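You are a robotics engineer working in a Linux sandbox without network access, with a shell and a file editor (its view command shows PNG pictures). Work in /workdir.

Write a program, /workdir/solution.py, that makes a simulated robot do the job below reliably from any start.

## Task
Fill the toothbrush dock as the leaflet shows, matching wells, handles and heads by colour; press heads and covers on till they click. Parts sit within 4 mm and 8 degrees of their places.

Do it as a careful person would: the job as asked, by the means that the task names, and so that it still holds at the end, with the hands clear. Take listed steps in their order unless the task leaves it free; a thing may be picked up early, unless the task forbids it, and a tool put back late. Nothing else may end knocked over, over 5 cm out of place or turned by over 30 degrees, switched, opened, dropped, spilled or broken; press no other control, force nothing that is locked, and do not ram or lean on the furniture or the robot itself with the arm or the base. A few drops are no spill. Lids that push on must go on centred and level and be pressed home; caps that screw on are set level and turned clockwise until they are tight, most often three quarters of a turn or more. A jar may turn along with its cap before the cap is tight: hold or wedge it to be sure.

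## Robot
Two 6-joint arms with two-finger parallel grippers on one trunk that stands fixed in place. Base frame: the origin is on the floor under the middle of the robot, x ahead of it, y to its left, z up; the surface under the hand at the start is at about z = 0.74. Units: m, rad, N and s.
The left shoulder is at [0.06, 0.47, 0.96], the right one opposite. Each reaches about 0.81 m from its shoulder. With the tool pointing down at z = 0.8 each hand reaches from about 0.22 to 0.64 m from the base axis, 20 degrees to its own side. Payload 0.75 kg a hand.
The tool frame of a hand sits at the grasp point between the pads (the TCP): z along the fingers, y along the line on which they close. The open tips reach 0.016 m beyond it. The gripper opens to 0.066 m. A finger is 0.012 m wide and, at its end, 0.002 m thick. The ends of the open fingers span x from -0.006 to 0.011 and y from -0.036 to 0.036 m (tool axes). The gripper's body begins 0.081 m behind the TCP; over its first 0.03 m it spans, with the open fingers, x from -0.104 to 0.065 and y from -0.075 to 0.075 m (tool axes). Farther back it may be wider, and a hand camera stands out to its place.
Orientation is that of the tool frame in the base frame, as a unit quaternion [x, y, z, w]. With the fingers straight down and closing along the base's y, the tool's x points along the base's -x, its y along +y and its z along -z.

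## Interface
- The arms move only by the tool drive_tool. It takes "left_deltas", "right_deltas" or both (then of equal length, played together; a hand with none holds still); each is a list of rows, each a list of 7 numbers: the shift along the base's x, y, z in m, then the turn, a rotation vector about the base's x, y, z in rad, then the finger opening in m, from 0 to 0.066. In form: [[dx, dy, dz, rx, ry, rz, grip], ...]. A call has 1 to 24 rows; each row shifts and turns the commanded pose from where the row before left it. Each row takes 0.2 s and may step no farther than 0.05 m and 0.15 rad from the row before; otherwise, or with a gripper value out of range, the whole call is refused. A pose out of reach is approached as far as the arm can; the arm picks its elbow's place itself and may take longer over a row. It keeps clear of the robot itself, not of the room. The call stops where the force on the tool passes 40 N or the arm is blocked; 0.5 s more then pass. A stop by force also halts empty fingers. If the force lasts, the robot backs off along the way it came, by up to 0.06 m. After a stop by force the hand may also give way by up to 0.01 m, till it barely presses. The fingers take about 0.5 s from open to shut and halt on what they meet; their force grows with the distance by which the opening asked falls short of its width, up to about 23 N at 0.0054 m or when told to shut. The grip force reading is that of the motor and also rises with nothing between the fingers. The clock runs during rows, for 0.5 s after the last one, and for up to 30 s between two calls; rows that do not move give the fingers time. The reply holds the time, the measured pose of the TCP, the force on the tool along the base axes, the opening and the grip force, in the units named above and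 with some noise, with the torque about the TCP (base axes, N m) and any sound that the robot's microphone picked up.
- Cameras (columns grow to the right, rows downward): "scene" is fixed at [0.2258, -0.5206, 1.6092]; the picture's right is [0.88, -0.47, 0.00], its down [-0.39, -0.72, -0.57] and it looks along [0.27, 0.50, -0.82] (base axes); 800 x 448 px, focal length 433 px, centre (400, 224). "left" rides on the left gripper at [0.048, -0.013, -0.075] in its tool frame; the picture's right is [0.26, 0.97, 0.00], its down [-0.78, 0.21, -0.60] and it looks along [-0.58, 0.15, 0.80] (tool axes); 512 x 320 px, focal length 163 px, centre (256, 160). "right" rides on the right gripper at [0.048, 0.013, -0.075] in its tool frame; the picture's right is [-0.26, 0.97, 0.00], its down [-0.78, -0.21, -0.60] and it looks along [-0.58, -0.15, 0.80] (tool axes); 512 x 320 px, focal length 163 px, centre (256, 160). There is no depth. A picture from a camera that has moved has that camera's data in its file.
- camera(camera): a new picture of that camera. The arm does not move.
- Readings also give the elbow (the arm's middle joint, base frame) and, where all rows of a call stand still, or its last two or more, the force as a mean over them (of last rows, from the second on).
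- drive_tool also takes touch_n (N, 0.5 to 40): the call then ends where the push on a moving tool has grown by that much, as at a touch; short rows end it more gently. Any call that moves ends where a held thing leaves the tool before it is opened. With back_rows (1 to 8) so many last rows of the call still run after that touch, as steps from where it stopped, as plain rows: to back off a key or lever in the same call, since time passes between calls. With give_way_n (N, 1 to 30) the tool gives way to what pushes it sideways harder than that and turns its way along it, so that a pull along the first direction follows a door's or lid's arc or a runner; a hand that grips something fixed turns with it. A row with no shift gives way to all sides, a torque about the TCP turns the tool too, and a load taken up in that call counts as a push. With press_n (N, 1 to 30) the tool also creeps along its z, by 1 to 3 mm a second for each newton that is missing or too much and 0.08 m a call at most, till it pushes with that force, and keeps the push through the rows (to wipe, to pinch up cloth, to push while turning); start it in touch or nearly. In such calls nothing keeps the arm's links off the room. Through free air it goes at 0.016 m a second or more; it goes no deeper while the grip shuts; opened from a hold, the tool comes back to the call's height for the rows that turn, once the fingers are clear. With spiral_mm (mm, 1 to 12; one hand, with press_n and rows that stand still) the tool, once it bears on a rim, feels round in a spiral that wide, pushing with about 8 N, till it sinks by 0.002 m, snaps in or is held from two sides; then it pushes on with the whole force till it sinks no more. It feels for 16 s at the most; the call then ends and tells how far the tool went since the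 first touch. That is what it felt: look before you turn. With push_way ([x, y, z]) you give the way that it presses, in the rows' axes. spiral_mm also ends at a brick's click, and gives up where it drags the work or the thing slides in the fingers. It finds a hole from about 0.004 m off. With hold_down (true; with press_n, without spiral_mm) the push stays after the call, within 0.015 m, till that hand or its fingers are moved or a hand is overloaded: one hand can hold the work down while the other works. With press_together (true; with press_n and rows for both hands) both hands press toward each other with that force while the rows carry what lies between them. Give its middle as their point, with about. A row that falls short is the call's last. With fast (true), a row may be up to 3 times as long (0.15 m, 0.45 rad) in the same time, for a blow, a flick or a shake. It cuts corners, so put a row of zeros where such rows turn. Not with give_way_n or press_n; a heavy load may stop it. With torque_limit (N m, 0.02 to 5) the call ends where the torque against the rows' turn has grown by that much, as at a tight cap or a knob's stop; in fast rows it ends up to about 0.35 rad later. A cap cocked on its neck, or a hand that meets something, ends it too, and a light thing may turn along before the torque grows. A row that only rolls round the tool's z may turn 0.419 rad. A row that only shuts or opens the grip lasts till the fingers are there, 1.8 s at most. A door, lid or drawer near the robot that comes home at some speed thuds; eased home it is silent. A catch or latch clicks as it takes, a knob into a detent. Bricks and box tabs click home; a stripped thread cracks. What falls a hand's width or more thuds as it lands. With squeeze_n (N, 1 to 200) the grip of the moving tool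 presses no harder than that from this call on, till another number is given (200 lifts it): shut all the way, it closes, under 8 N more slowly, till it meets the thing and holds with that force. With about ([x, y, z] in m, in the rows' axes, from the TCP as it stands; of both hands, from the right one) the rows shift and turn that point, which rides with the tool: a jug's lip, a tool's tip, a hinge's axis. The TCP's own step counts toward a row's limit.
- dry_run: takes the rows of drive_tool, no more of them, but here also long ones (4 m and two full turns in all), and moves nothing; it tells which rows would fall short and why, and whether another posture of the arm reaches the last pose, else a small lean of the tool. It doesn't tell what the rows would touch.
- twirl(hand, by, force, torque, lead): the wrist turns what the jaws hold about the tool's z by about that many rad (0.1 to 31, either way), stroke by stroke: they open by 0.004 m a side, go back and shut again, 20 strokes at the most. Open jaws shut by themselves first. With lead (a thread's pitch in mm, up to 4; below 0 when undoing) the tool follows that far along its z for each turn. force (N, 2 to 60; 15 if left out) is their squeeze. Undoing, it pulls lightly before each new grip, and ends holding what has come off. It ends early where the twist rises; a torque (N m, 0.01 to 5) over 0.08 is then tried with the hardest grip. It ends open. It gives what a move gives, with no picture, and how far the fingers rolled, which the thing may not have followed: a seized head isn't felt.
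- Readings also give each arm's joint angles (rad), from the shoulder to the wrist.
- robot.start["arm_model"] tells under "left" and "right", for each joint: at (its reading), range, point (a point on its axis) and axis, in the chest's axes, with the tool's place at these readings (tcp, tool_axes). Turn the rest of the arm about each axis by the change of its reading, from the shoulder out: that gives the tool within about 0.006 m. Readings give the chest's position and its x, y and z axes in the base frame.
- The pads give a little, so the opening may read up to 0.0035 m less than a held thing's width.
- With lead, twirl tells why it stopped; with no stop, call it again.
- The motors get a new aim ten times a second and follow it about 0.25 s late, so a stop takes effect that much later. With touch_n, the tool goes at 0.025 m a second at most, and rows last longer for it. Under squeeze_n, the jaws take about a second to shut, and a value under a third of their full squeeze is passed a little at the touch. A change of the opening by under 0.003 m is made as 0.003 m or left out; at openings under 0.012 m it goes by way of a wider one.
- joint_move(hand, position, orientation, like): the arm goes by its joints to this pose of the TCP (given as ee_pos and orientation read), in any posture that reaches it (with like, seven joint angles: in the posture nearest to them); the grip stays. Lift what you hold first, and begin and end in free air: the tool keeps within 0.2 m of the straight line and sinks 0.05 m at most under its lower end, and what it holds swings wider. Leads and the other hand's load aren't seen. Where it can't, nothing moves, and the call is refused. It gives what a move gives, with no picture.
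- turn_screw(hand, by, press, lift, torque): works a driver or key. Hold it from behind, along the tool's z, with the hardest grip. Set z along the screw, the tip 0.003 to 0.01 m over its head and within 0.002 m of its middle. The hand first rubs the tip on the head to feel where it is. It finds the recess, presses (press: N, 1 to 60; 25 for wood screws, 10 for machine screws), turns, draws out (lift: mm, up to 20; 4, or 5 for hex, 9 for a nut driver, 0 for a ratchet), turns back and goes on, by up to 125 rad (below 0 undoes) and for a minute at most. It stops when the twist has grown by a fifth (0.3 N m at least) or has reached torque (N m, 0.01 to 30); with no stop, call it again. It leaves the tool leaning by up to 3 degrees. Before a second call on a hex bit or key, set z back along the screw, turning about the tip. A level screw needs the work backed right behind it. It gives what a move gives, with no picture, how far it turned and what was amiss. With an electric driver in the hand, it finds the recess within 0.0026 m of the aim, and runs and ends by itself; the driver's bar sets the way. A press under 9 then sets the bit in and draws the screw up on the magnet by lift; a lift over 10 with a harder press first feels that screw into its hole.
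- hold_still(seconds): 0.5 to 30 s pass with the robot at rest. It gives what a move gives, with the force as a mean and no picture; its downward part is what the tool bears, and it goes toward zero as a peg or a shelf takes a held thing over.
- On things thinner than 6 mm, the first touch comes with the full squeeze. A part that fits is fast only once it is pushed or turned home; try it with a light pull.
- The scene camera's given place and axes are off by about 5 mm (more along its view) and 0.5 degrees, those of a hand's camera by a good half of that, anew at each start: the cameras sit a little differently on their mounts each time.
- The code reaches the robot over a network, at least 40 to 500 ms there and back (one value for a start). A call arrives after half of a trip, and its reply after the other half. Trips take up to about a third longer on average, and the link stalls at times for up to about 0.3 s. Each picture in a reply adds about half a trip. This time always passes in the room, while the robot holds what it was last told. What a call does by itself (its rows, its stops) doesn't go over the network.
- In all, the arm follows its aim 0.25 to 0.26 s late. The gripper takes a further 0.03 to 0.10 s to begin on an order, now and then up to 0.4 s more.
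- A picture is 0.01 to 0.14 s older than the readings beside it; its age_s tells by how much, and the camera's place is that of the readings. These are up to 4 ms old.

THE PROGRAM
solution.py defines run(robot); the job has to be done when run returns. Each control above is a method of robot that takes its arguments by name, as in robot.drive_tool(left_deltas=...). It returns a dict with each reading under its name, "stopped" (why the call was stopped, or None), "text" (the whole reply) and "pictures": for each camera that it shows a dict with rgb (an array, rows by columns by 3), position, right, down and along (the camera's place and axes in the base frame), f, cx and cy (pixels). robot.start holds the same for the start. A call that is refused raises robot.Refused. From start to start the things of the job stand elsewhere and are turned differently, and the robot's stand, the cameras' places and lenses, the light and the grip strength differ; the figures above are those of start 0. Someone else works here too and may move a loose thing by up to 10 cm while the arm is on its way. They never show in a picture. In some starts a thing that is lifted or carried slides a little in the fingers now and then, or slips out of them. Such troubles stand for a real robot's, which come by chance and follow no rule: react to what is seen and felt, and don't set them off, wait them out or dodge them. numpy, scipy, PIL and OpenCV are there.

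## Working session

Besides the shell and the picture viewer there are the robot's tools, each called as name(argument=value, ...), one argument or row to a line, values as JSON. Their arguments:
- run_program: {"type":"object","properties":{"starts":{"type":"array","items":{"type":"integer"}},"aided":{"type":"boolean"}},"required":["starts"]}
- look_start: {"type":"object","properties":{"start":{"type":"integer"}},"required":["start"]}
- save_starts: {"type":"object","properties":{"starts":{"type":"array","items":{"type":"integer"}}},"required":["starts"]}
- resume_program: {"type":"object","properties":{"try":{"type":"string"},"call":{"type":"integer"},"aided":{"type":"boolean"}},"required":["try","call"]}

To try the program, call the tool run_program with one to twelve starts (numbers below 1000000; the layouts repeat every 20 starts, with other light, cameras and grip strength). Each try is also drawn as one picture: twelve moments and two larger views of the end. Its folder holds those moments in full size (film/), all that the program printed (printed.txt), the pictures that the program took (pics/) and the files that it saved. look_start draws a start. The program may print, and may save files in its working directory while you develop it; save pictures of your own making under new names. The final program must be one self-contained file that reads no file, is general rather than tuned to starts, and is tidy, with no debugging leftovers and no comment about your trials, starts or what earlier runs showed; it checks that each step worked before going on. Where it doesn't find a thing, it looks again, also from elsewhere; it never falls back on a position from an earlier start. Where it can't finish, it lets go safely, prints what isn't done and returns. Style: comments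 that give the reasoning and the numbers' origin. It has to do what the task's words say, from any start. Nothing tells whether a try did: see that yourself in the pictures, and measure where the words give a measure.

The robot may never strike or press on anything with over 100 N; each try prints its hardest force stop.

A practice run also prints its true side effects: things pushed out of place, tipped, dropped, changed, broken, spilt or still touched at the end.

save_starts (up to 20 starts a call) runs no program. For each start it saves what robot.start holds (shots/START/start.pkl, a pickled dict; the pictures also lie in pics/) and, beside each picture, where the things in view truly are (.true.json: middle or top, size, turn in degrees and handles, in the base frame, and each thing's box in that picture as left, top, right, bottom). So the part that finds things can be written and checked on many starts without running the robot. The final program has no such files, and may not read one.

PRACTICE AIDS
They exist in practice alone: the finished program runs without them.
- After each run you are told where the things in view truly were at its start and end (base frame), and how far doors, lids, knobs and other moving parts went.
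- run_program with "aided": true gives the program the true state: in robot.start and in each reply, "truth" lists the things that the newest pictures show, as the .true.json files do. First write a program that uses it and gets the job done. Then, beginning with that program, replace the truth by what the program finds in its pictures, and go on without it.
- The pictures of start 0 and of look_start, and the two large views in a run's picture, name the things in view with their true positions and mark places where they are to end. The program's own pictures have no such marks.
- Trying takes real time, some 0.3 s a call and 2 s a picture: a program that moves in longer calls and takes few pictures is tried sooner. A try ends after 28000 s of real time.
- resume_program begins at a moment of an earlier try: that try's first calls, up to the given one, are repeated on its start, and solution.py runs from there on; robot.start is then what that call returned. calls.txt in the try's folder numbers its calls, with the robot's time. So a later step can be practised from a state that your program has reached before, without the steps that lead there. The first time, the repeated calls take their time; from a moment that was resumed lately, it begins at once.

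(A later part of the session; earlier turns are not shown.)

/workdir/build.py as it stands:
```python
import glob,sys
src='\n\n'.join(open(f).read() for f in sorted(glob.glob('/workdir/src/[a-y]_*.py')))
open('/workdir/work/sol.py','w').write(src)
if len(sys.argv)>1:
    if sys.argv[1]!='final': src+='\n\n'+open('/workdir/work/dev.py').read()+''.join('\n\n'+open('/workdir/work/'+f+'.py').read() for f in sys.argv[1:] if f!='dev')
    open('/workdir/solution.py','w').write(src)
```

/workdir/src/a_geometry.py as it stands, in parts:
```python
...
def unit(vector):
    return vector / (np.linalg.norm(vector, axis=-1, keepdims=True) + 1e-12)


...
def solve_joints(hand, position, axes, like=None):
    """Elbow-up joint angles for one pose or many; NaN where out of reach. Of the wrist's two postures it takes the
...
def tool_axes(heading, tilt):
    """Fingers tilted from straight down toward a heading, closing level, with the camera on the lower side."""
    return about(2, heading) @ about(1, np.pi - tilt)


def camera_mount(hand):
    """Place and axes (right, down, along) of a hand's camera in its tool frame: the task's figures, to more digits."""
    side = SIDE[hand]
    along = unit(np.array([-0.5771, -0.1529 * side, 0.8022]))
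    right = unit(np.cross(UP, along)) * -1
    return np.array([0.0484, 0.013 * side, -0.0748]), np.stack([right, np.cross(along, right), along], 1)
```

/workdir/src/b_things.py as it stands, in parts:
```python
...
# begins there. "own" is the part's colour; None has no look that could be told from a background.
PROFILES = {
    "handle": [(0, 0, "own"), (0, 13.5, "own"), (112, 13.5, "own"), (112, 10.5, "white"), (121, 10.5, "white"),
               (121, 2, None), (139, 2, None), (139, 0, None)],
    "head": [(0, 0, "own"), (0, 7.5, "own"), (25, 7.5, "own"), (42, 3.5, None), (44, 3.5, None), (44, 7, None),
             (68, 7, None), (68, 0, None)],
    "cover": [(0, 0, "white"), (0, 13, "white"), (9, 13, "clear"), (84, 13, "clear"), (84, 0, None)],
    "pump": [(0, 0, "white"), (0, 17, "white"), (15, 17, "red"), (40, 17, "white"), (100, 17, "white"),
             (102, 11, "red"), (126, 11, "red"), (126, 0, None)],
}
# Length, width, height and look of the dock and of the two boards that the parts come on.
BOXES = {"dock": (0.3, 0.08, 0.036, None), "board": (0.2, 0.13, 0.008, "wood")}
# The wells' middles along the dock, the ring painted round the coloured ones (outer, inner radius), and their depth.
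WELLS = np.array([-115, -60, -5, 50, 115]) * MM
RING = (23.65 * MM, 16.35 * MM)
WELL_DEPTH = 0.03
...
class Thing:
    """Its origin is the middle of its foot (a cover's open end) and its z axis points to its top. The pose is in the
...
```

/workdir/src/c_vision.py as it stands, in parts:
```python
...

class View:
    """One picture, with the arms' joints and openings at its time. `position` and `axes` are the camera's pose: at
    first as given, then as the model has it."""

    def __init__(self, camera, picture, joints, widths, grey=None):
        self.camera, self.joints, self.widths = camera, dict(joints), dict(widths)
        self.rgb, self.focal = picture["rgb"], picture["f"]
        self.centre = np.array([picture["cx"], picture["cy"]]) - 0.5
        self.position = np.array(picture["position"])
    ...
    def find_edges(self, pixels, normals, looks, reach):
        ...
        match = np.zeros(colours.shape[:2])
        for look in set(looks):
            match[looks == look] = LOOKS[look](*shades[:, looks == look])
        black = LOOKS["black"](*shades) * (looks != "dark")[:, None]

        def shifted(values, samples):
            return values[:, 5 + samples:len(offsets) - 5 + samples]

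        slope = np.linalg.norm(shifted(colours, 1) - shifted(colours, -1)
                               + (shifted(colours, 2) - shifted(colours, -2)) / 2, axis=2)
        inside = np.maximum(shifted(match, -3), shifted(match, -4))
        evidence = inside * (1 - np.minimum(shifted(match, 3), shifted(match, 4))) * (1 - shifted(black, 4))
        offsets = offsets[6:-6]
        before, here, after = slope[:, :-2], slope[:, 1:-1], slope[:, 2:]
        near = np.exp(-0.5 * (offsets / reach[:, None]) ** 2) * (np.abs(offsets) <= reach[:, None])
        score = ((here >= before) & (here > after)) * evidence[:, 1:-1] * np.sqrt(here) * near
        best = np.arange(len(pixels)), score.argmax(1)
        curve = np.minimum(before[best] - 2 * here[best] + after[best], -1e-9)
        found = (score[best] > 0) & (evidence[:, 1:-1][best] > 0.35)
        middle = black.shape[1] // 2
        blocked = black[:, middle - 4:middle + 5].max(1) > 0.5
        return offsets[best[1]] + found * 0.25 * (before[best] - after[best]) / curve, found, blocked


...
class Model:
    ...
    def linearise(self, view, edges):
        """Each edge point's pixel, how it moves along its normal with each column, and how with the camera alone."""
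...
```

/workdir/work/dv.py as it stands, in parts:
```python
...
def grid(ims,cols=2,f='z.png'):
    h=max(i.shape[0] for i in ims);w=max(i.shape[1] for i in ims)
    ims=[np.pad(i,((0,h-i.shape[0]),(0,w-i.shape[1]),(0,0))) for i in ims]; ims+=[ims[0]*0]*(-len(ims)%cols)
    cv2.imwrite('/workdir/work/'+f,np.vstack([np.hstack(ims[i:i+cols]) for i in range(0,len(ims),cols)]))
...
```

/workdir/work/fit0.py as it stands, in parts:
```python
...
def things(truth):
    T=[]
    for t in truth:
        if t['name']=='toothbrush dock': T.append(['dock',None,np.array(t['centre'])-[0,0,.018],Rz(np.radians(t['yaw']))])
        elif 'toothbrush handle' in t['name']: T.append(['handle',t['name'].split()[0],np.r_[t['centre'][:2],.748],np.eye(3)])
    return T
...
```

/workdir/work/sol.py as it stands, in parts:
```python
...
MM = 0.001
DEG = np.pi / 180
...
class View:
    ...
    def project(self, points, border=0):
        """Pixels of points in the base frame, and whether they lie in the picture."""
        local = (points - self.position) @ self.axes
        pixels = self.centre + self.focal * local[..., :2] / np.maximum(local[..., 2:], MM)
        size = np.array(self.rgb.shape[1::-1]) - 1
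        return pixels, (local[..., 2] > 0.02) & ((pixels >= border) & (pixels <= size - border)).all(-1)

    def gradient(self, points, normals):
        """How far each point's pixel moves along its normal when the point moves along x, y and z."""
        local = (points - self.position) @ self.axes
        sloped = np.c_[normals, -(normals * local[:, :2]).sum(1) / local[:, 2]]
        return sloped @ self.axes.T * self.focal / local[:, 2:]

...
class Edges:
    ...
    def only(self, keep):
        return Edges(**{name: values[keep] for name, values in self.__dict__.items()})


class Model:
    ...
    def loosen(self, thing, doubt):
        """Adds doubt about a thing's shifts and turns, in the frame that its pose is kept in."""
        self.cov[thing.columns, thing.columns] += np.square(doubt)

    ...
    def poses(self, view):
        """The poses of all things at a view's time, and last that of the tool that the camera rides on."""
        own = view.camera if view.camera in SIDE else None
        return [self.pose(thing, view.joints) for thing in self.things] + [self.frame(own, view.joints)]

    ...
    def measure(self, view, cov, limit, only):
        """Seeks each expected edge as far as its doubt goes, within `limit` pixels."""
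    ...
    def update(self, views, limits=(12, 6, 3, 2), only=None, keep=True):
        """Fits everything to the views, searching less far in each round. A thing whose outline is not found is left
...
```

View /workdir/work/z.png

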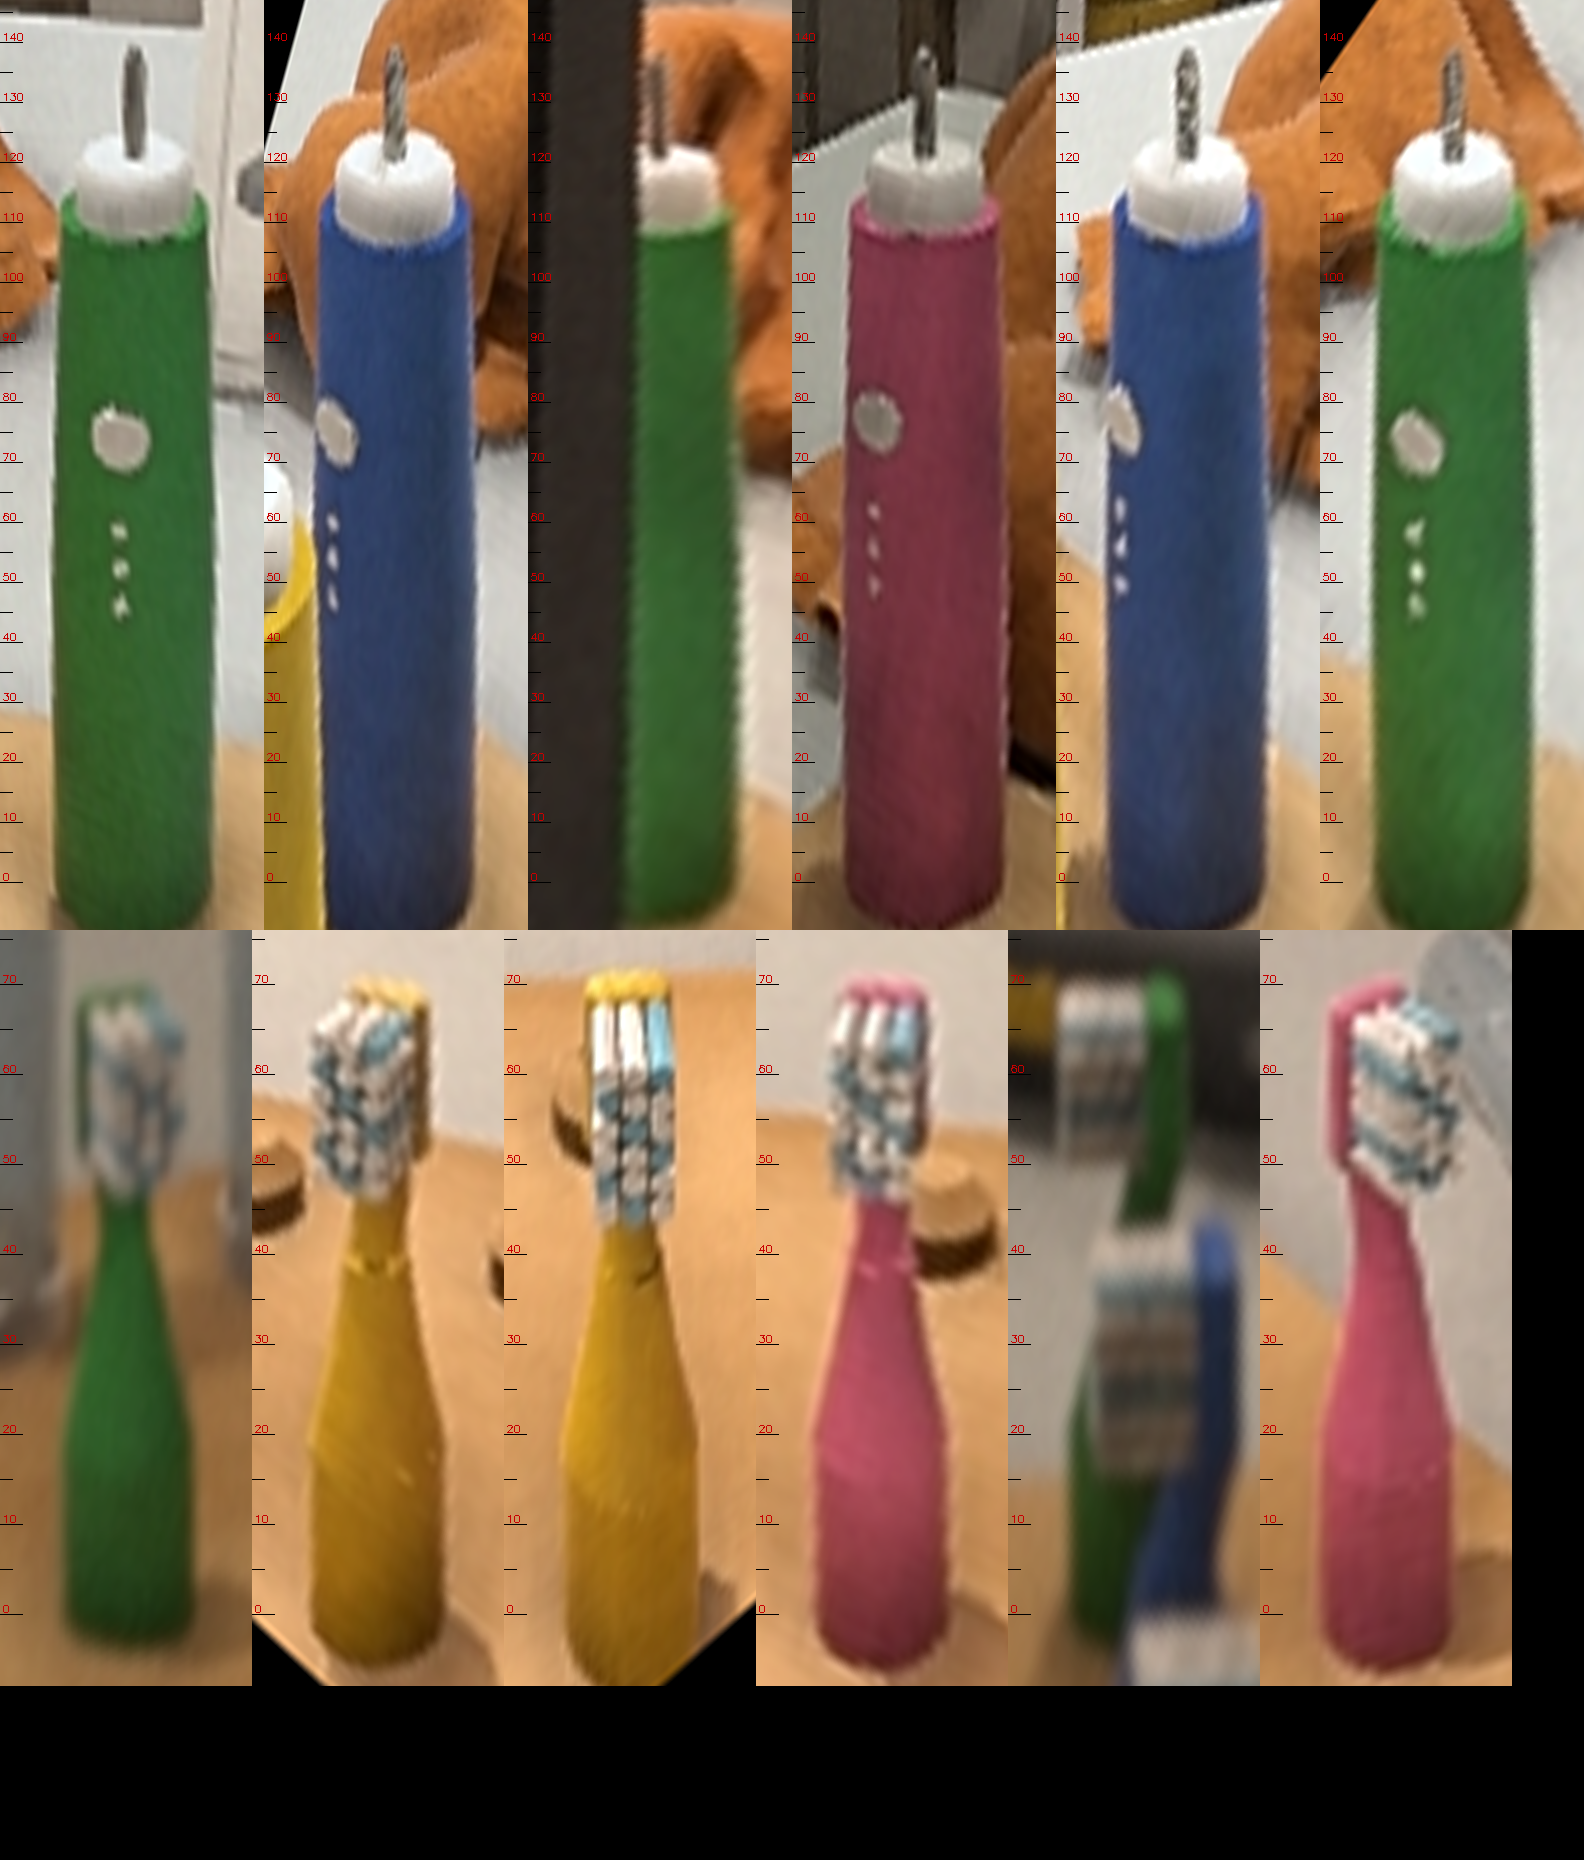

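View /workdir/work/z2.png

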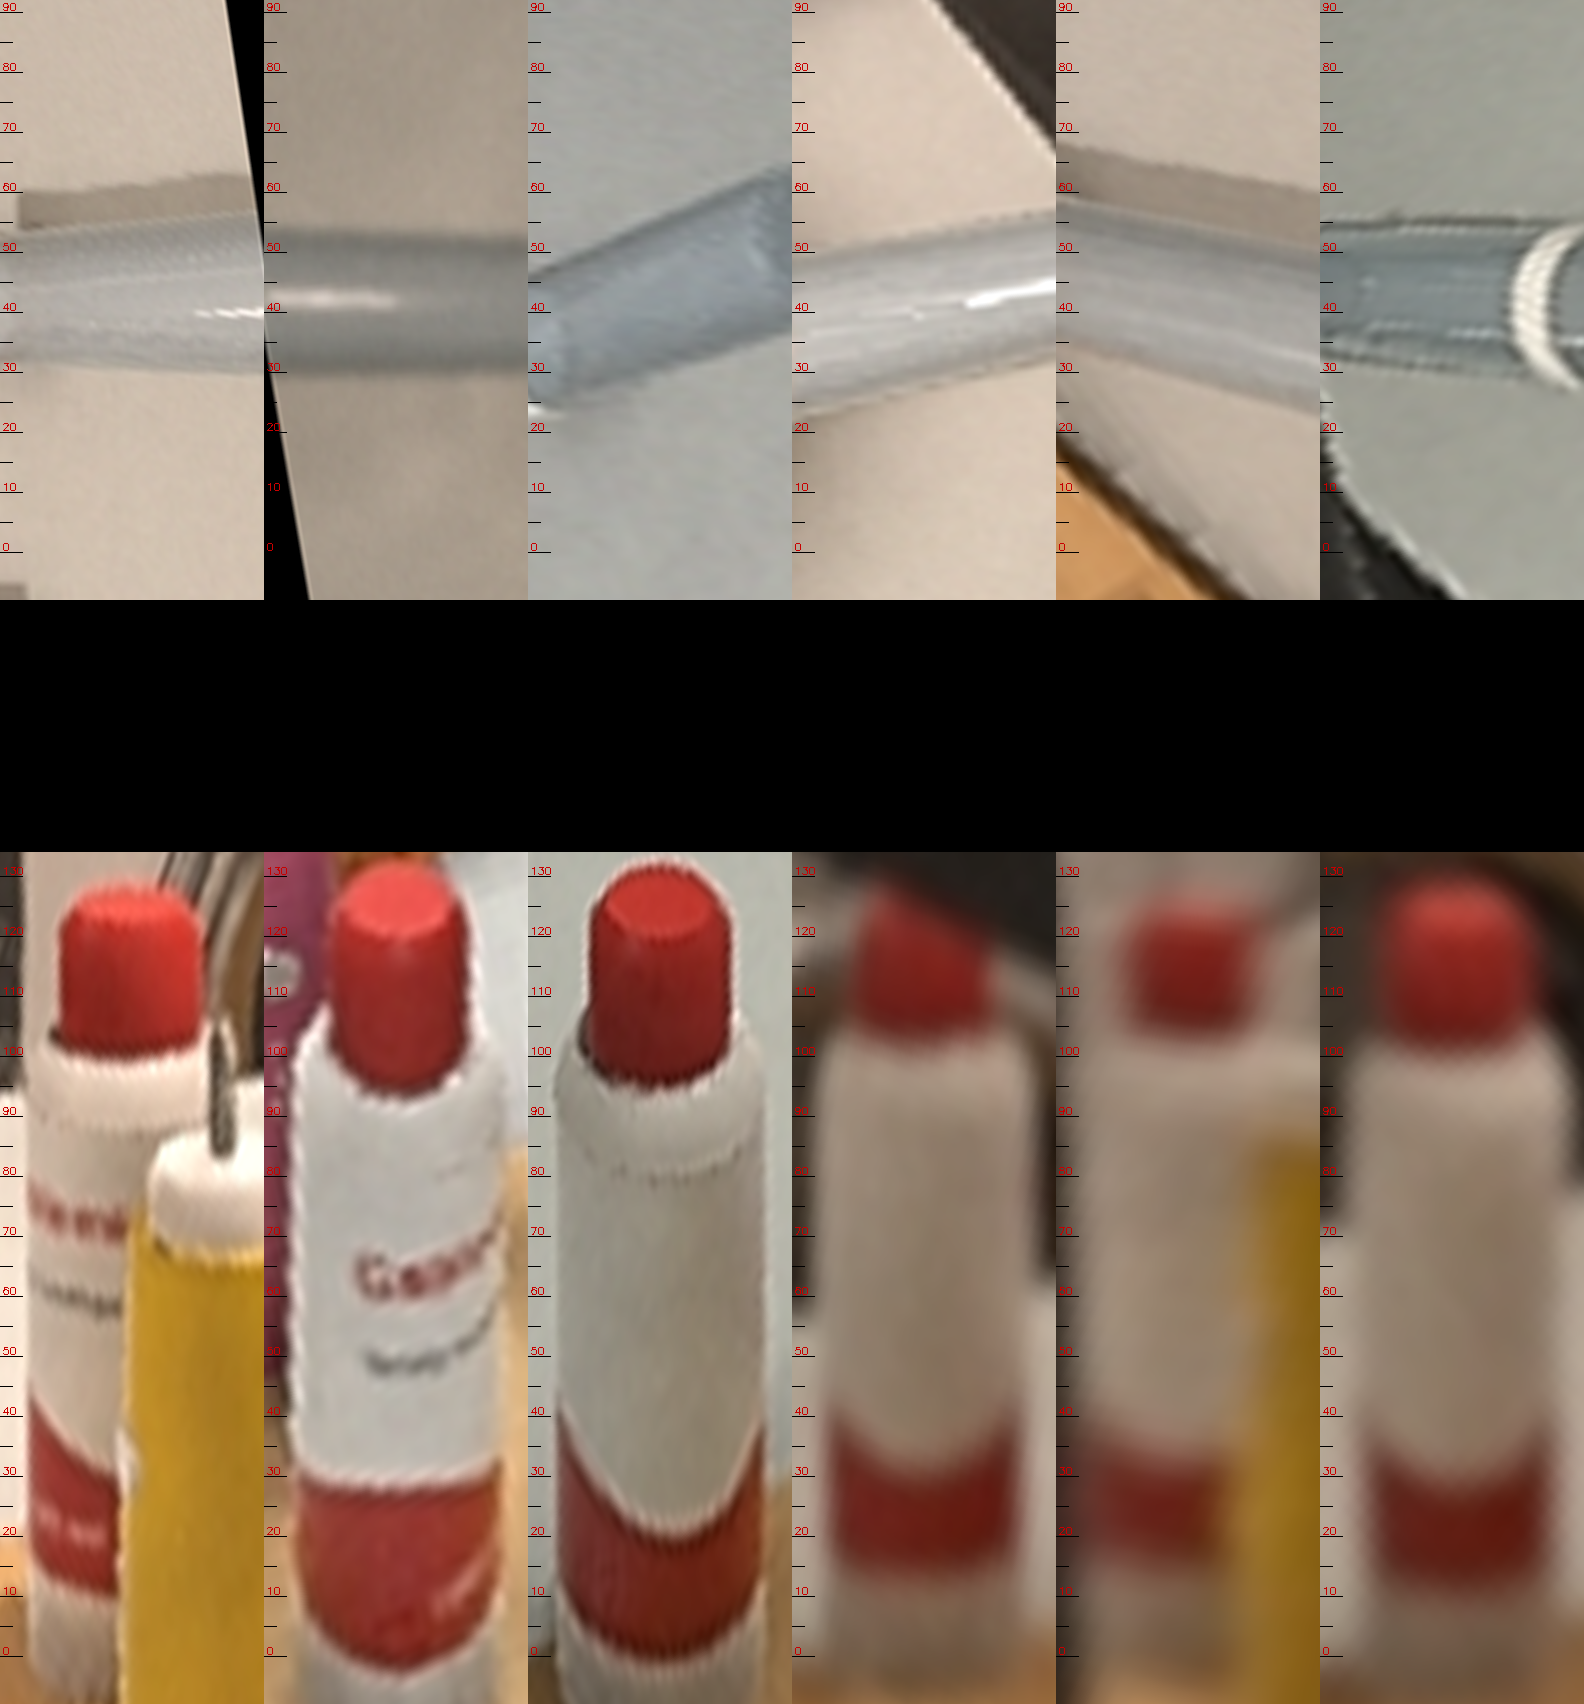

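```bash
cd /workdir/work; cat > t3.py <<'E'
from dv import *
import sol
def stats(files,kinds,prep=None):
  D={}
  for f in files:
    m,V=pickle.load(open(f,'rb'))
    for th in m.things:
        n=Thing(th.kind,th.colour,th.position,th.axes); th.solid,th.surfaces=n.solid,n.surfaces
    if prep: prep(m,V)
    for th in m.things:
        if th.kind in PROFILES: m.loosen(th,[.3*MM,.3*MM,0,0,0,0])
    m.update(V[1:55],limits=(3,2))
    for v in V[1:55]:
        e=m.measure(v,m.cov+np.eye(len(m.cov))*1e-6,3,None)
        if e is None: continue
        e=e.only(e.found&(e.owner>=0))
        P=m.poses(v)
        for o in np.unique(e.owner):
            th=m.things[o]
            if th.kind not in kinds: continue
            k=e.only(e.owner==o); X=P[o][0]+k.local@P[o][1].T; g=v.gradient(X,k.normals)@P[o][1]
            loc=k.local.copy()
            if th.kind=='dock': loc[:,0]-=WELLS[np.abs(loc[:,:1]-WELLS).argmin(1)]
            r=np.hypot(*loc[:,:2].T); gr=(g[:,:2]*loc[:,:2]).sum(1)/r
            for i in range(len(X)):
                z=loc[i,2]; rim=th.kind=='dock' or np.abs(th.solid.z-z).min()<1e-6
                key=(th.kind,'rim',round(z/MM,1),round(r[i]/MM,1)) if rim else (th.kind,'flank',round(z/MM/6)*6)
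                D.setdefault(key,[]).append((gr[i]*MM,g[i,2]*MM,k.offset[i],r[i]/MM,z/MM))
  from scipy.optimize import least_squares
  for k in sorted(D):
    a=np.array(D[k])
    if len(a)<25: continue
    if k[1]=='flank':
        s=least_squares(lambda x:a[:,0]*x[0]+.05-a[:,2],[0],loss='cauchy',f_scale=.3); print(k,len(a),'z %.1f r %.2f'%(a[:,4].mean(),a[:,3].mean()+s.x[0]),'res %.2f'%np.median(abs(s.fun)))
    else:
        s=least_squares(lambda x:a[:,:2]@x+.05-a[:,2],[0,0],loss='cauchy',f_scale=.3); print(k,len(a),'z %.2f r %.2f'%(k[2]+s.x[1],k[3]+s.x[0]),'res %.2f'%np.median(abs(s.fun)))
if __name__=='__main__':
    stats(['mv1.pkl','mv14.pkl'],sys.argv[1:])
E
python3 - <<'E'
import re
s=open('/workdir/src/b_things.py').read()
a=s.index('PROFILES = {'); b=s.index('# Length, width')
s=s[:a]+'''PROFILES = {
    "handle": [(0, 0, "own"), (0, 13.2, "own"), (50, 13.5, "own"), (112, 12.3, "own"), (112, 10, "white"), (121, 9.5, "white"),
               (121, 2, None), (139, 2, None), (139, 0, None)],
    "head": [(0, 0, "own"), (0, 7.3, "own"), (20, 7.4, "own"), (40, 3.6, None), (48, 3.6, None), (48, 7, None),
             (68, 7, None), (68, 0, None)],
    "cover": [(0, 0, "white"), (0, 13, "white"), (9, 13, "clear"), (84, 13, "clear"), (84, 0, None)],
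    "pump": [(0, 0, "white"), (0, 17, "white"), (16, 17, "red"), (34, 17, None), (46, 17, "white"), (98, 17, "white"), (104, 14, "white"),
             (104, 12, "red"), (122, 12, "red"), (126, 9, "red"), (126, 0, None)],
}
'''+s[b:]
open('/workdir/src/b_things.py','w').write(s)
E
python3 ../build.py; python3 t3.py handle head pump dock
cat > t4.py <<'E'
from dv import *
m,V=pickle.load(open('mv1.pkl','rb')); d=m.things[0]; ims=[]
for k in (3,5,20,33):
    v=V[k]; yy,xx=np.mgrid[50:-50:-.2,-160:160:.2]
    px=v.project(d.position+np.stack([xx,yy,0*xx+36],-1)*MM@d.axes.T)[0].astype(np.float32)
    im=cv2.remap(np.ascontiguousarray(v.rgb[:,:,::-1]),px,None,cv2.INTER_CUBIC); im=(255*(im/255)**.7).astype(np.uint8)
    for x in range(-150,151,10): cv2.line(im,((x+160)*5,240),((x+160)*5,260),(0,0,255) if x%50==0 else (255,255,255),1)
    for y in range(-40,41,10): cv2.line(im,(275*5-10,250+y*5),(275*5+10,250+y*5),(255,255,255),1)
    ims.append(im)
grid(ims[:3],1)
E
python3 t4.py
```

```text
('dock', 'rim', np.float64(36.0), np.float64(16.3)) 930 z 35.96 r 16.38 res 0.19
('dock', 'rim', np.float64(36.0), np.float64(16.4)) 3463 z 36.08 r 16.50 res 0.15
('dock', 'rim', np.float64(36.0), np.float64(23.6)) 5643 z 36.15 r 23.58 res 0.13
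('dock', 'rim', np.float64(36.0), np.float64(23.7)) 963 z 36.23 r 23.70 res 0.13
('handle', 'flank', 0) 201 z 1.7 r 12.91 res 0.21
('handle', 'flank', 6) 468 z 5.4 r 12.94 res 0.21
('handle', 'flank', 12) 731 z 11.5 r 12.94 res 0.21
('handle', 'flank', 18) 531 z 17.7 r 12.96 res 0.22
('handle', 'flank', 24) 872 z 23.8 r 13.03 res 0.26
('handle', 'flank', 30) 600 z 29.9 r 13.10 res 0.24
('handle', 'flank', 36) 930 z 36.0 r 13.12 res 0.25
('handle', 'flank', 42) 637 z 42.2 r 13.20 res 0.26
('handle', 'flank', 48) 639 z 47.1 r 13.27 res 0.30
('handle', 'flank', 54) 636 z 53.6 r 13.25 res 0.33
('handle', 'flank', 60) 642 z 59.7 r 13.20 res 0.34
('handle', 'flank', 66) 659 z 65.8 r 13.05 res 0.35
('handle', 'flank', 72) 646 z 71.9 r 12.91 res 0.38
('handle', 'flank', 78) 658 z 78.0 r 12.76 res 0.43
('handle', 'flank', 84) 717 z 84.0 r 12.67 res 0.41
('handle', 'flank', 90) 735 z 90.1 r 12.62 res 0.38
('handle', 'flank', 96) 734 z 96.2 r 12.47 res 0.35
('handle', 'flank', 102) 729 z 102.3 r 12.35 res 0.34
('handle', 'flank', 108) 539 z 108.1 r 12.46 res 0.27
('handle', 'flank', 114) 464 z 115.0 r 9.97 res 0.29
('handle', 'flank', 120) 192 z 119.1 r 9.74 res 0.21
('handle', 'rim', np.float64(0.0), np.float64(13.2)) 1374 z 1.24 r 12.98 res 0.18
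('handle', 'rim', np.float64(112.0), np.float64(10.0)) 1543 z 111.61 r 9.74 res 0.26
('handle', 'rim', np.float64(112.0), np.float64(12.3)) 390 z 111.59 r 12.48 res 0.27
('handle', 'rim', np.float64(121.0), np.float64(9.5)) 926 z 120.59 r 8.99 res 0.17
('head', 'flank', 0) 265 z 1.7 r 7.01 res 0.17
('head', 'flank', 6) 876 z 6.5 r 7.02 res 0.15
('head', 'flank', 12) 619 z 12.4 r 7.08 res 0.16
('head', 'flank', 18) 638 z 17.1 r 7.11 res 0.17
('head', 'flank', 24) 970 z 24.1 r 6.08 res 0.21
('head', 'flank', 30) 654 z 30.0 r 4.80 res 0.22
('head', 'flank', 36) 926 z 35.9 r 3.87 res 0.23
('head', 'rim', np.float64(0.0), np.float64(7.3)) 1598 z -0.33 r 6.88 res 0.17
('head', 'rim', np.float64(20.0), np.float64(7.4)) 71 z 22.32 r 6.94 res 0.30
('head', 'rim', np.float64(40.0), np.float64(3.6)) 625 z 40.79 r 1.49 res 0.92
('pump', 'flank', 0) 32 z 1.7 r 17.30 res 0.30
('pump', 'flank', 6) 53 z 5.5 r 17.40 res 0.28
('pump', 'flank', 12) 63 z 11.4 r 17.37 res 0.57
('pump', 'flank', 18) 63 z 19.0 r 16.58 res 0.32
('pump', 'flank', 24) 65 z 23.8 r 16.45 res 0.34
('pump', 'flank', 30) 74 z 29.5 r 16.92 res 0.42
('pump', 'flank', 48) 32 z 49.0 r 17.97 res 0.23
('pump', 'flank', 54) 34 z 54.1 r 17.93 res 0.33
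('pump', 'flank', 60) 36 z 59.3 r 18.01 res 0.26
('pump', 'flank', 66) 73 z 65.8 r 17.99 res 0.29
('pump', 'flank', 72) 55 z 72.1 r 17.93 res 0.29
('pump', 'flank', 78) 70 z 78.4 r 17.86 res 0.27
('pump', 'flank', 84) 49 z 84.7 r 17.94 res 0.26
('pump', 'flank', 90) 43 z 89.8 r 17.81 res 0.28
('pump', 'flank', 96) 40 z 94.9 r 17.52 res 0.33
('pump', 'flank', 102) 47 z 100.9 r 15.98 res 0.18
('pump', 'flank', 108) 163 z 108.2 r 11.64 res 0.29
('pump', 'flank', 114) 112 z 114.2 r 11.73 res 0.26
('pump', 'flank', 120) 146 z 120.0 r 11.62 res 0.24
('pump', 'flank', 126) 69 z 124.6 r 9.93 res 0.12
('pump', 'rim', np.float64(0.0), np.float64(17.0)) 204 z -0.09 r 16.22 res 0.26
('pump', 'rim', np.float64(16.0), np.float64(17.0)) 121 z 20.21 r 17.45 res 0.12
('pump', 'rim', np.float64(104.0), np.float64(12.0)) 220 z 104.18 r 11.81 res 0.25
('pump', 'rim', np.float64(122.0), np.float64(12.0)) 121 z 122.04 r 11.75 res 0.20
('pump', 'rim', np.float64(126.0), np.float64(9.0)) 175 z 124.98 r 10.01 res 0.26
```

View /workdir/work/z.png

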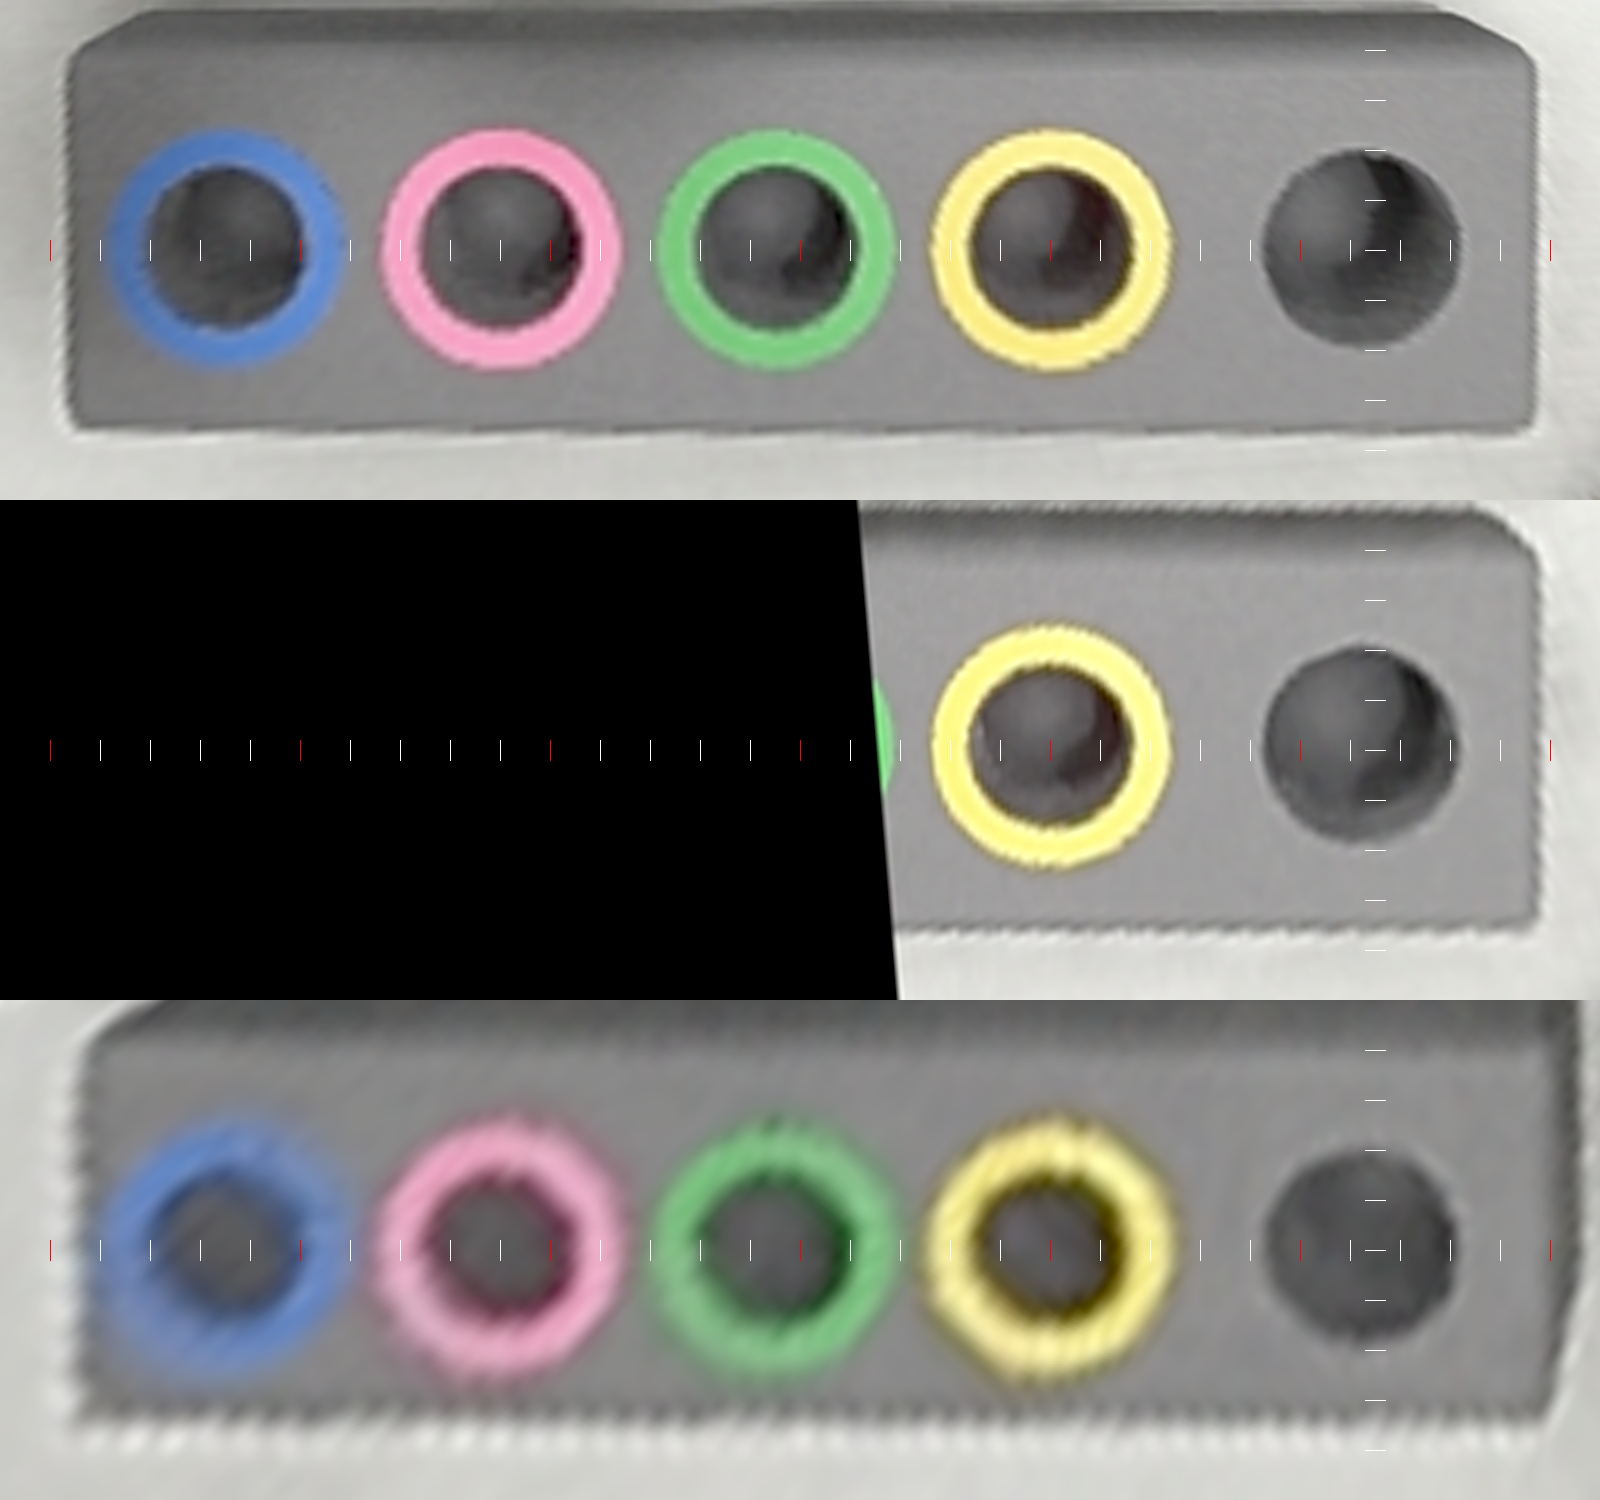

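```bash
cd /workdir; python3 - <<'E'
s=open('/workdir/src/c_vision.py').read()
s=s.replace('''        slope = np.linalg.norm(shifted(colours, 1) - shifted(colours, -1)
                               + (shifted(colours, 2) - shifted(colours, -2)) / 2, axis=2)
''','''        # The lens blurs light, not the picture's gamma-coded values; in those a bright thing would seem swollen.
        light = np.maximum(colours, 0) ** GAMMA
        slope = np.linalg.norm(shifted(light, 1) - shifted(light, -1)
                               + (shifted(light, 2) - shifted(light, -2)) / 2, axis=2)
''').replace("np.sqrt(here) * near","here ** 0.3 * near").replace("class View:","GAMMA = 2.2\n\n\nclass View:")
open('/workdir/src/c_vision.py','w').write(s)
E
python3 build.py; cd work; cat > t5.py <<'E'
from dv import *
import sol
for f in ['mv1.pkl','mv14.pkl']:
  m,V=pickle.load(open(f,'rb'))
  for g in (1,1.6,2.2,2.8):
    sol.GAMMA=g; out={}
    for v in V[:55]:
        e=m.measure(v,m.cov+np.eye(len(m.cov))*1e-6,3,None)
        if e is None: continue
        e=e.only(e.found); px=m.linearise(v,e)[0]
        a,b=[cv2.remap(v.image,(px+k*e.normals)[None].astype(np.float32),None,cv2.INTER_LINEAR)[0].mean(1) for k in(-3,3)]
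        k=np.array([o>=0 and m.things[o].kind in('handle','head') for o in e.owner])&(e.looks!='white')
        out.setdefault(v.camera,[]).append(np.c_[np.log((a+.02)/(b+.02)),e.offset][k])
    for c,L in out.items():
        a=np.concatenate(L); a=a[np.abs(a[:,1])<1.2]; p=np.polyfit(a[:,0],a[:,1],1); print(f,g,c,len(a),p,'sd %.2f'%np.std(a[:,1]-np.polyval(p,a[:,0])),end=' | ')
    print()
E
python3 t5.py
```

```text
mv1.pkl 1 scene 313 [ 0.09 -0.21] sd 0.36 | mv1.pkl 1 left 4359 [ 0.04 -0.23] sd 0.45 | mv1.pkl 1 right 3011 [ 0.   -0.35] sd 0.44 | 
mv1.pkl 1.6 scene 310 [ 0.01 -0.19] sd 0.37 | mv1.pkl 1.6 left 4371 [-0.03 -0.2 ] sd 0.46 | mv1.pkl 1.6 right 3036 [-0.04 -0.3 ] sd 0.44 | 
mv1.pkl 2.2 scene 306 [-0.08 -0.18] sd 0.37 | mv1.pkl 2.2 left 4325 [-0.09 -0.17] sd 0.46 | mv1.pkl 2.2 right 3020 [-0.08 -0.27] sd 0.44 | 
mv1.pkl 2.8 scene 307 [-0.14 -0.18] sd 0.37 | mv1.pkl 2.8 left 4304 [-0.14 -0.15] sd 0.46 | mv1.pkl 2.8 right 2988 [-0.12 -0.25] sd 0.44 | 
mv14.pkl 1 scene 258 [ 0.12 -0.23] sd 0.42 | mv14.pkl 1 left 4712 [-0.02 -0.23] sd 0.45 | mv14.pkl 1 right 2207 [ 0.3  -0.34] sd 0.42 | 
mv14.pkl 1.6 scene 254 [-0.   -0.23] sd 0.44 | mv14.pkl 1.6 left 4727 [-0.09 -0.21] sd 0.46 | mv14.pkl 1.6 right 2238 [ 0.15 -0.27] sd 0.44 | 
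mv14.pkl 2.2 scene 248 [-0.1  -0.23] sd 0.43 | mv14.pkl 2.2 left 4721 [-0.15 -0.19] sd 0.46 | mv14.pkl 2.2 right 2134 [ 0.01 -0.22] sd 0.44 | 
mv14.pkl 2.8 scene 248 [-0.22 -0.27] sd 0.43 | mv14.pkl 2.8 left 4697 [-0.19 -0.18] sd 0.46 | mv14.pkl 2.8 right 2023 [-0.08 -0.18] sd 0.46 | 
```

```bash
cd /workdir; sed -i 's/^GAMMA = 2.2/GAMMA = 1.6/' src/c_vision.py; python3 build.py; cd work; cat > t6.py <<'E'
from dv import *
D={}
for f in ['mv1.pkl','mv14.pkl']:
    m,V=pickle.load(open(f,'rb'))
    for th in m.things:
        n=Thing(th.kind,th.colour,th.position,th.axes); th.solid,th.surfaces=n.solid,n.surfaces
        if th.kind in PROFILES: m.loosen(th,[.3*MM,.3*MM,0,0,0,0])
    m.update(V[1:55],limits=(3,2))
    for v in V[1:55]:
        e=m.measure(v,m.cov+np.eye(len(m.cov))*1e-6,3,None)
        if e is None: continue
        e=e.only(e.found&(e.owner>=0)); P=m.poses(v)
        for o in np.unique(e.owner):
            th=m.things[o]
            if th.kind not in('handle','head'): continue
            k=e.only(e.owner==o); X=P[o][0]+k.local@P[o][1].T; g=v.gradient(X,k.normals)@P[o][1]; loc=k.local
            r=np.hypot(*loc[:,:2].T); gr=(g[:,:2]*loc[:,:2]).sum(1)/r*MM
            for i in range(len(X)):
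                if np.abs(th.solid.z-loc[i,2]).min()>1e-6 and gr[i]>.8: D.setdefault(th.kind,[]).append((loc[i,2]/MM,np.degrees(np.arctan2(loc[i,1],loc[i,0]))%360,r[i]/MM+k.offset[i]/gr[i]))
for k,zs in(('handle',[0,15,30,45,60,75,90,105,112,121]),('head',[0,10,20,26,32,40])):
    a=np.array(D[k]); print(k,'az',np.arange(0,360,30))
    for z0,z1 in zip(zs,zs[1:]):
        b=a[(a[:,0]>z0)&(a[:,0]<z1)]; print('%5.1f'%b[:,0].mean(),np.array([np.median(c) if len(c:=b[np.abs((b[:,1]-t+180)%360-180)<15,2])>3 else np.nan for t in range(0,360,30)]))
E
python3 t6.py
```

```text
handle az [  0  30  60  90 120 150 180 210 240 270 300 330]
  8.1 [13.31 13.26 13.01 12.78   nan 13.15 13.23 13.19 13.09 13.5  12.38 12.12]
 22.8 [13.46 13.33 13.09 13.1    nan 13.17 13.41 13.35 13.14 13.45 13.24 12.06]
 37.5 [13.49 13.46 13.19 13.21 13.3  13.25 13.51 13.5  13.1  13.51 13.36 12.52]
 51.9 [13.56 13.51 13.31 13.01 13.46 13.39 13.61 13.6  13.05 13.77 13.59 13.01]
 67.4 [13.2  13.29 13.05 12.99 13.21 13.11 13.34 13.3  12.62 13.37 13.12 13.34]
 82.9 [12.98 12.92 12.69 12.57 12.96 12.7  13.04 13.02 12.55 12.74 12.77 13.13]
 97.8 [12.6  12.54 12.35 12.3  12.58 12.53 12.63 12.7  12.85 12.96 12.87 12.83]
108.3 [12.55 12.41 12.3  12.02 12.34 12.46 12.47 12.55 12.73 12.82 12.67 12.65]
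116.1 [ 9.82  9.84  9.7   9.3   9.64  9.51  9.8   9.93 10.12 10.29 10.15  9.96]
head az [  0  30  60  90 120 150 180 210 240 270 300 330]
  5.4 [7.32 7.29  nan 6.92 7.39 7.29 7.2  7.29 7.25 7.34 7.04 7.09]
 14.9 [7.25 7.4  7.53 7.22 7.39 7.36 7.27 7.28 7.32 7.49 7.37 7.33]
 22.9 [6.54 6.6  6.73 6.32 6.73 6.67 6.8  6.46 6.43 6.78 6.62 6.45]
 28.8 [5.27 5.39 5.37 5.18 5.42 5.21 5.23 5.02 4.98 5.43 5.39 5.15]
 35.9 [4.06 4.04 4.21 4.02 4.12 3.98 3.97 3.73 3.98 4.4  4.24 4.09]
```

```bash
cd /workdir; python3 - <<'E'
s=open('/workdir/src/b_things.py').read()
a=s.index('PROFILES = {'); b=s.index('# Length, width')
s=s[:a]+'''PROFILES = {
    "handle": [(0, 0, "own"), (0.5, 13.15, "own"), (48, 13.5, "own"), (111.7, 12.35, "own"), (111.7, 9.8, "white"),
               (120.5, 9.6, "white"), (120.5, 2, None), (139, 2, None), (139, 0, None)],
    "head": [(0, 0, "own"), (0, 7.3, "own"), (19.5, 7.4, "own"), (29, 5.25, "own"), (38, 3.8, None), (48, 3.6, None),
             (48, 7, None), (68, 7, None), (68, 0, None)],
    "cover": [(0, 0, "white"), (0, 13, "white"), (9, 13, "clear"), (84, 13, "clear"), (84, 0, None)],
    "pump": [(0, 0, "white"), (0, 17, "white"), (20, 17, "red"), (34, 17, None), (46, 17, "white"), (98, 17, "white"),
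             (104, 14, "white"), (104, 11.8, "red"), (122, 11.8, "red"), (126, 9, "red"), (126, 0, None)],
}
'''+s[b:]
s=s.replace("(0.5, 13.15","(0, 13.15").replace("-5, 50, 115]","-5, 50, 112]").replace("(23.65 * MM, 16.35 * MM)","(23.6 * MM, 16.45 * MM)")
open('/workdir/src/b_things.py','w').write(s)
E
python3 build.py; cd work; cat > t7.py <<'E'
from dv import *
st=pickle.load(open('../shots/0/start.pkl','rb')); pic=st['pictures']['right']
ims=np.median([pickle.load(open(f'../shots/{s}/start.pkl','rb'))['pictures']['right']['rgb'].mean(2) for s in range(0,20,2)],0)
mask=ndimage.binary_fill_holes(np.pad(ims<55,((0,1),(1,1)),constant_values=True))[:-1,1:-1]
mask=ndimage.binary_closing(np.pad(ims<55,40,mode='edge'),iterations=3)[40:-40,40:-40]
g=np.mgrid[.28:.72:.02,-.56:.57:.02].reshape(2,-1).T; X=np.c_[g,np.full(len(g),.77)]
rng=np.random.default_rng(0); C=[]
off,mount=camera_mount('right')
while len(C)<2500:
    c=np.array([rng.integers(30,58)/100,rng.integers(-52,6)/100,rng.choice([.96,.98,1.0,1.04]),rng.integers(-10,12)*10,rng.integers(-1,11)*5])
    R=tool_axes(c[3]*DEG,c[4]*DEG); q=solve_joints('right',c[:3],R)
    if np.isnan(q).any() or q[2]<.6 or abs(q[4])<.35 or abs(q[3])>1.2 or abs(q[5])>2.4 or q[4]>2: continue
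    t=c[:3]+R@off; d=(X-t)@(R@mount); px=[255.5,159.5]+162.7*d[:,:2]/np.maximum(d[:,2:],1e-3)
    ok=(d[:,2]>.02)&(px>10).all(1)&(px<[500,310]).all(1); ok[ok]&=~mask[px[ok,1].astype(int),px[ok,0].astype(int)]
    u=unit(X-t); L=np.linalg.norm(X-t,axis=1); I=(np.eye(3)-u[:,:,None]*u[:,None])*(ok*(.3/L)**2*(np.abs(u[:,2])>.4))[:,None,None]
    Im=(I.reshape(22,57,3,3)[:,::-1]*np.outer([1,-1,1],[1,-1,1])).reshape(-1,3,3)
    C.append((c,I+Im,q))
S=[]
def tot(S): return sum(C[i][1] for i in S)+.15*np.eye(3)
def best(S):
    T=tot(S); return int(np.argmin([np.trace(np.linalg.inv(T+c[1]),axis1=1,axis2=2).mean() for c in C]))
for k in range(7): S.append(best(S))
for k in range(7): S.pop(0); S.append(best(S))
for i in S: print(C[i][0],C[i][2])
n=sum((C[i][1][:,0,0]>0)*1 for i in S).reshape(22,57); print(n[::2,:30:2])
E
python3 t7.py
```

```text
[  0.56  -0.32   0.98 110.    -5.  ] [ 0.32  0.61  0.93 -0.09  1.6  -1.6 ]
[  0.46  -0.1    0.96 -70.    -5.  ] [0.72 0.7  0.85 0.08 1.57 1.94]
[  0.45  -0.51   0.96 110.     0.  ] [-0.1   0.15  1.71  0.    1.28 -2.02]
[ 0.3  -0.49  0.98 20.   15.  ] [-0.19 -0.51  2.34  0.15  1.09 -0.6 ]
[  0.53  -0.21   0.96 -80.    -5.  ] [0.47 0.66 0.91 0.08 1.54 1.87]
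[  0.56  -0.44   0.98 100.    -5.  ] [ 0.09  0.51  1.1  -0.09  1.52 -1.65]
[ 0.32 -0.13  0.98 30.   -5.  ] [0.9  0.31 1.42 0.03 1.49 0.38]
[[2 2 3 4 3 4 5 4 5 6 6 6 5 5 4]
 [4 3 4 3 5 4 5 4 5 6 6 7 6 6 4]
 [4 5 5 4 6 5 5 5 5 5 7 7 6 6 4]
 [4 5 5 5 7 5 5 5 7 7 7 7 6 6 5]
 [4 5 6 5 7 6 6 6 6 6 6 6 5 5 4]
 [4 6 6 5 7 7 7 6 5 6 6 6 5 5 4]
 [5 5 6 6 7 7 7 6 5 6 6 6 5 5 5]
 [5 6 6 6 7 5 5 5 5 6 6 5 5 5 5]
 [5 6 6 6 7 5 5 5 6 5 4 3 4 5 5]
 [5 6 6 6 6 6 6 5 5 5 4 3 4 4 4]
 [5 5 5 5 6 6 5 4 5 5 6 3 4 4 4]]
```

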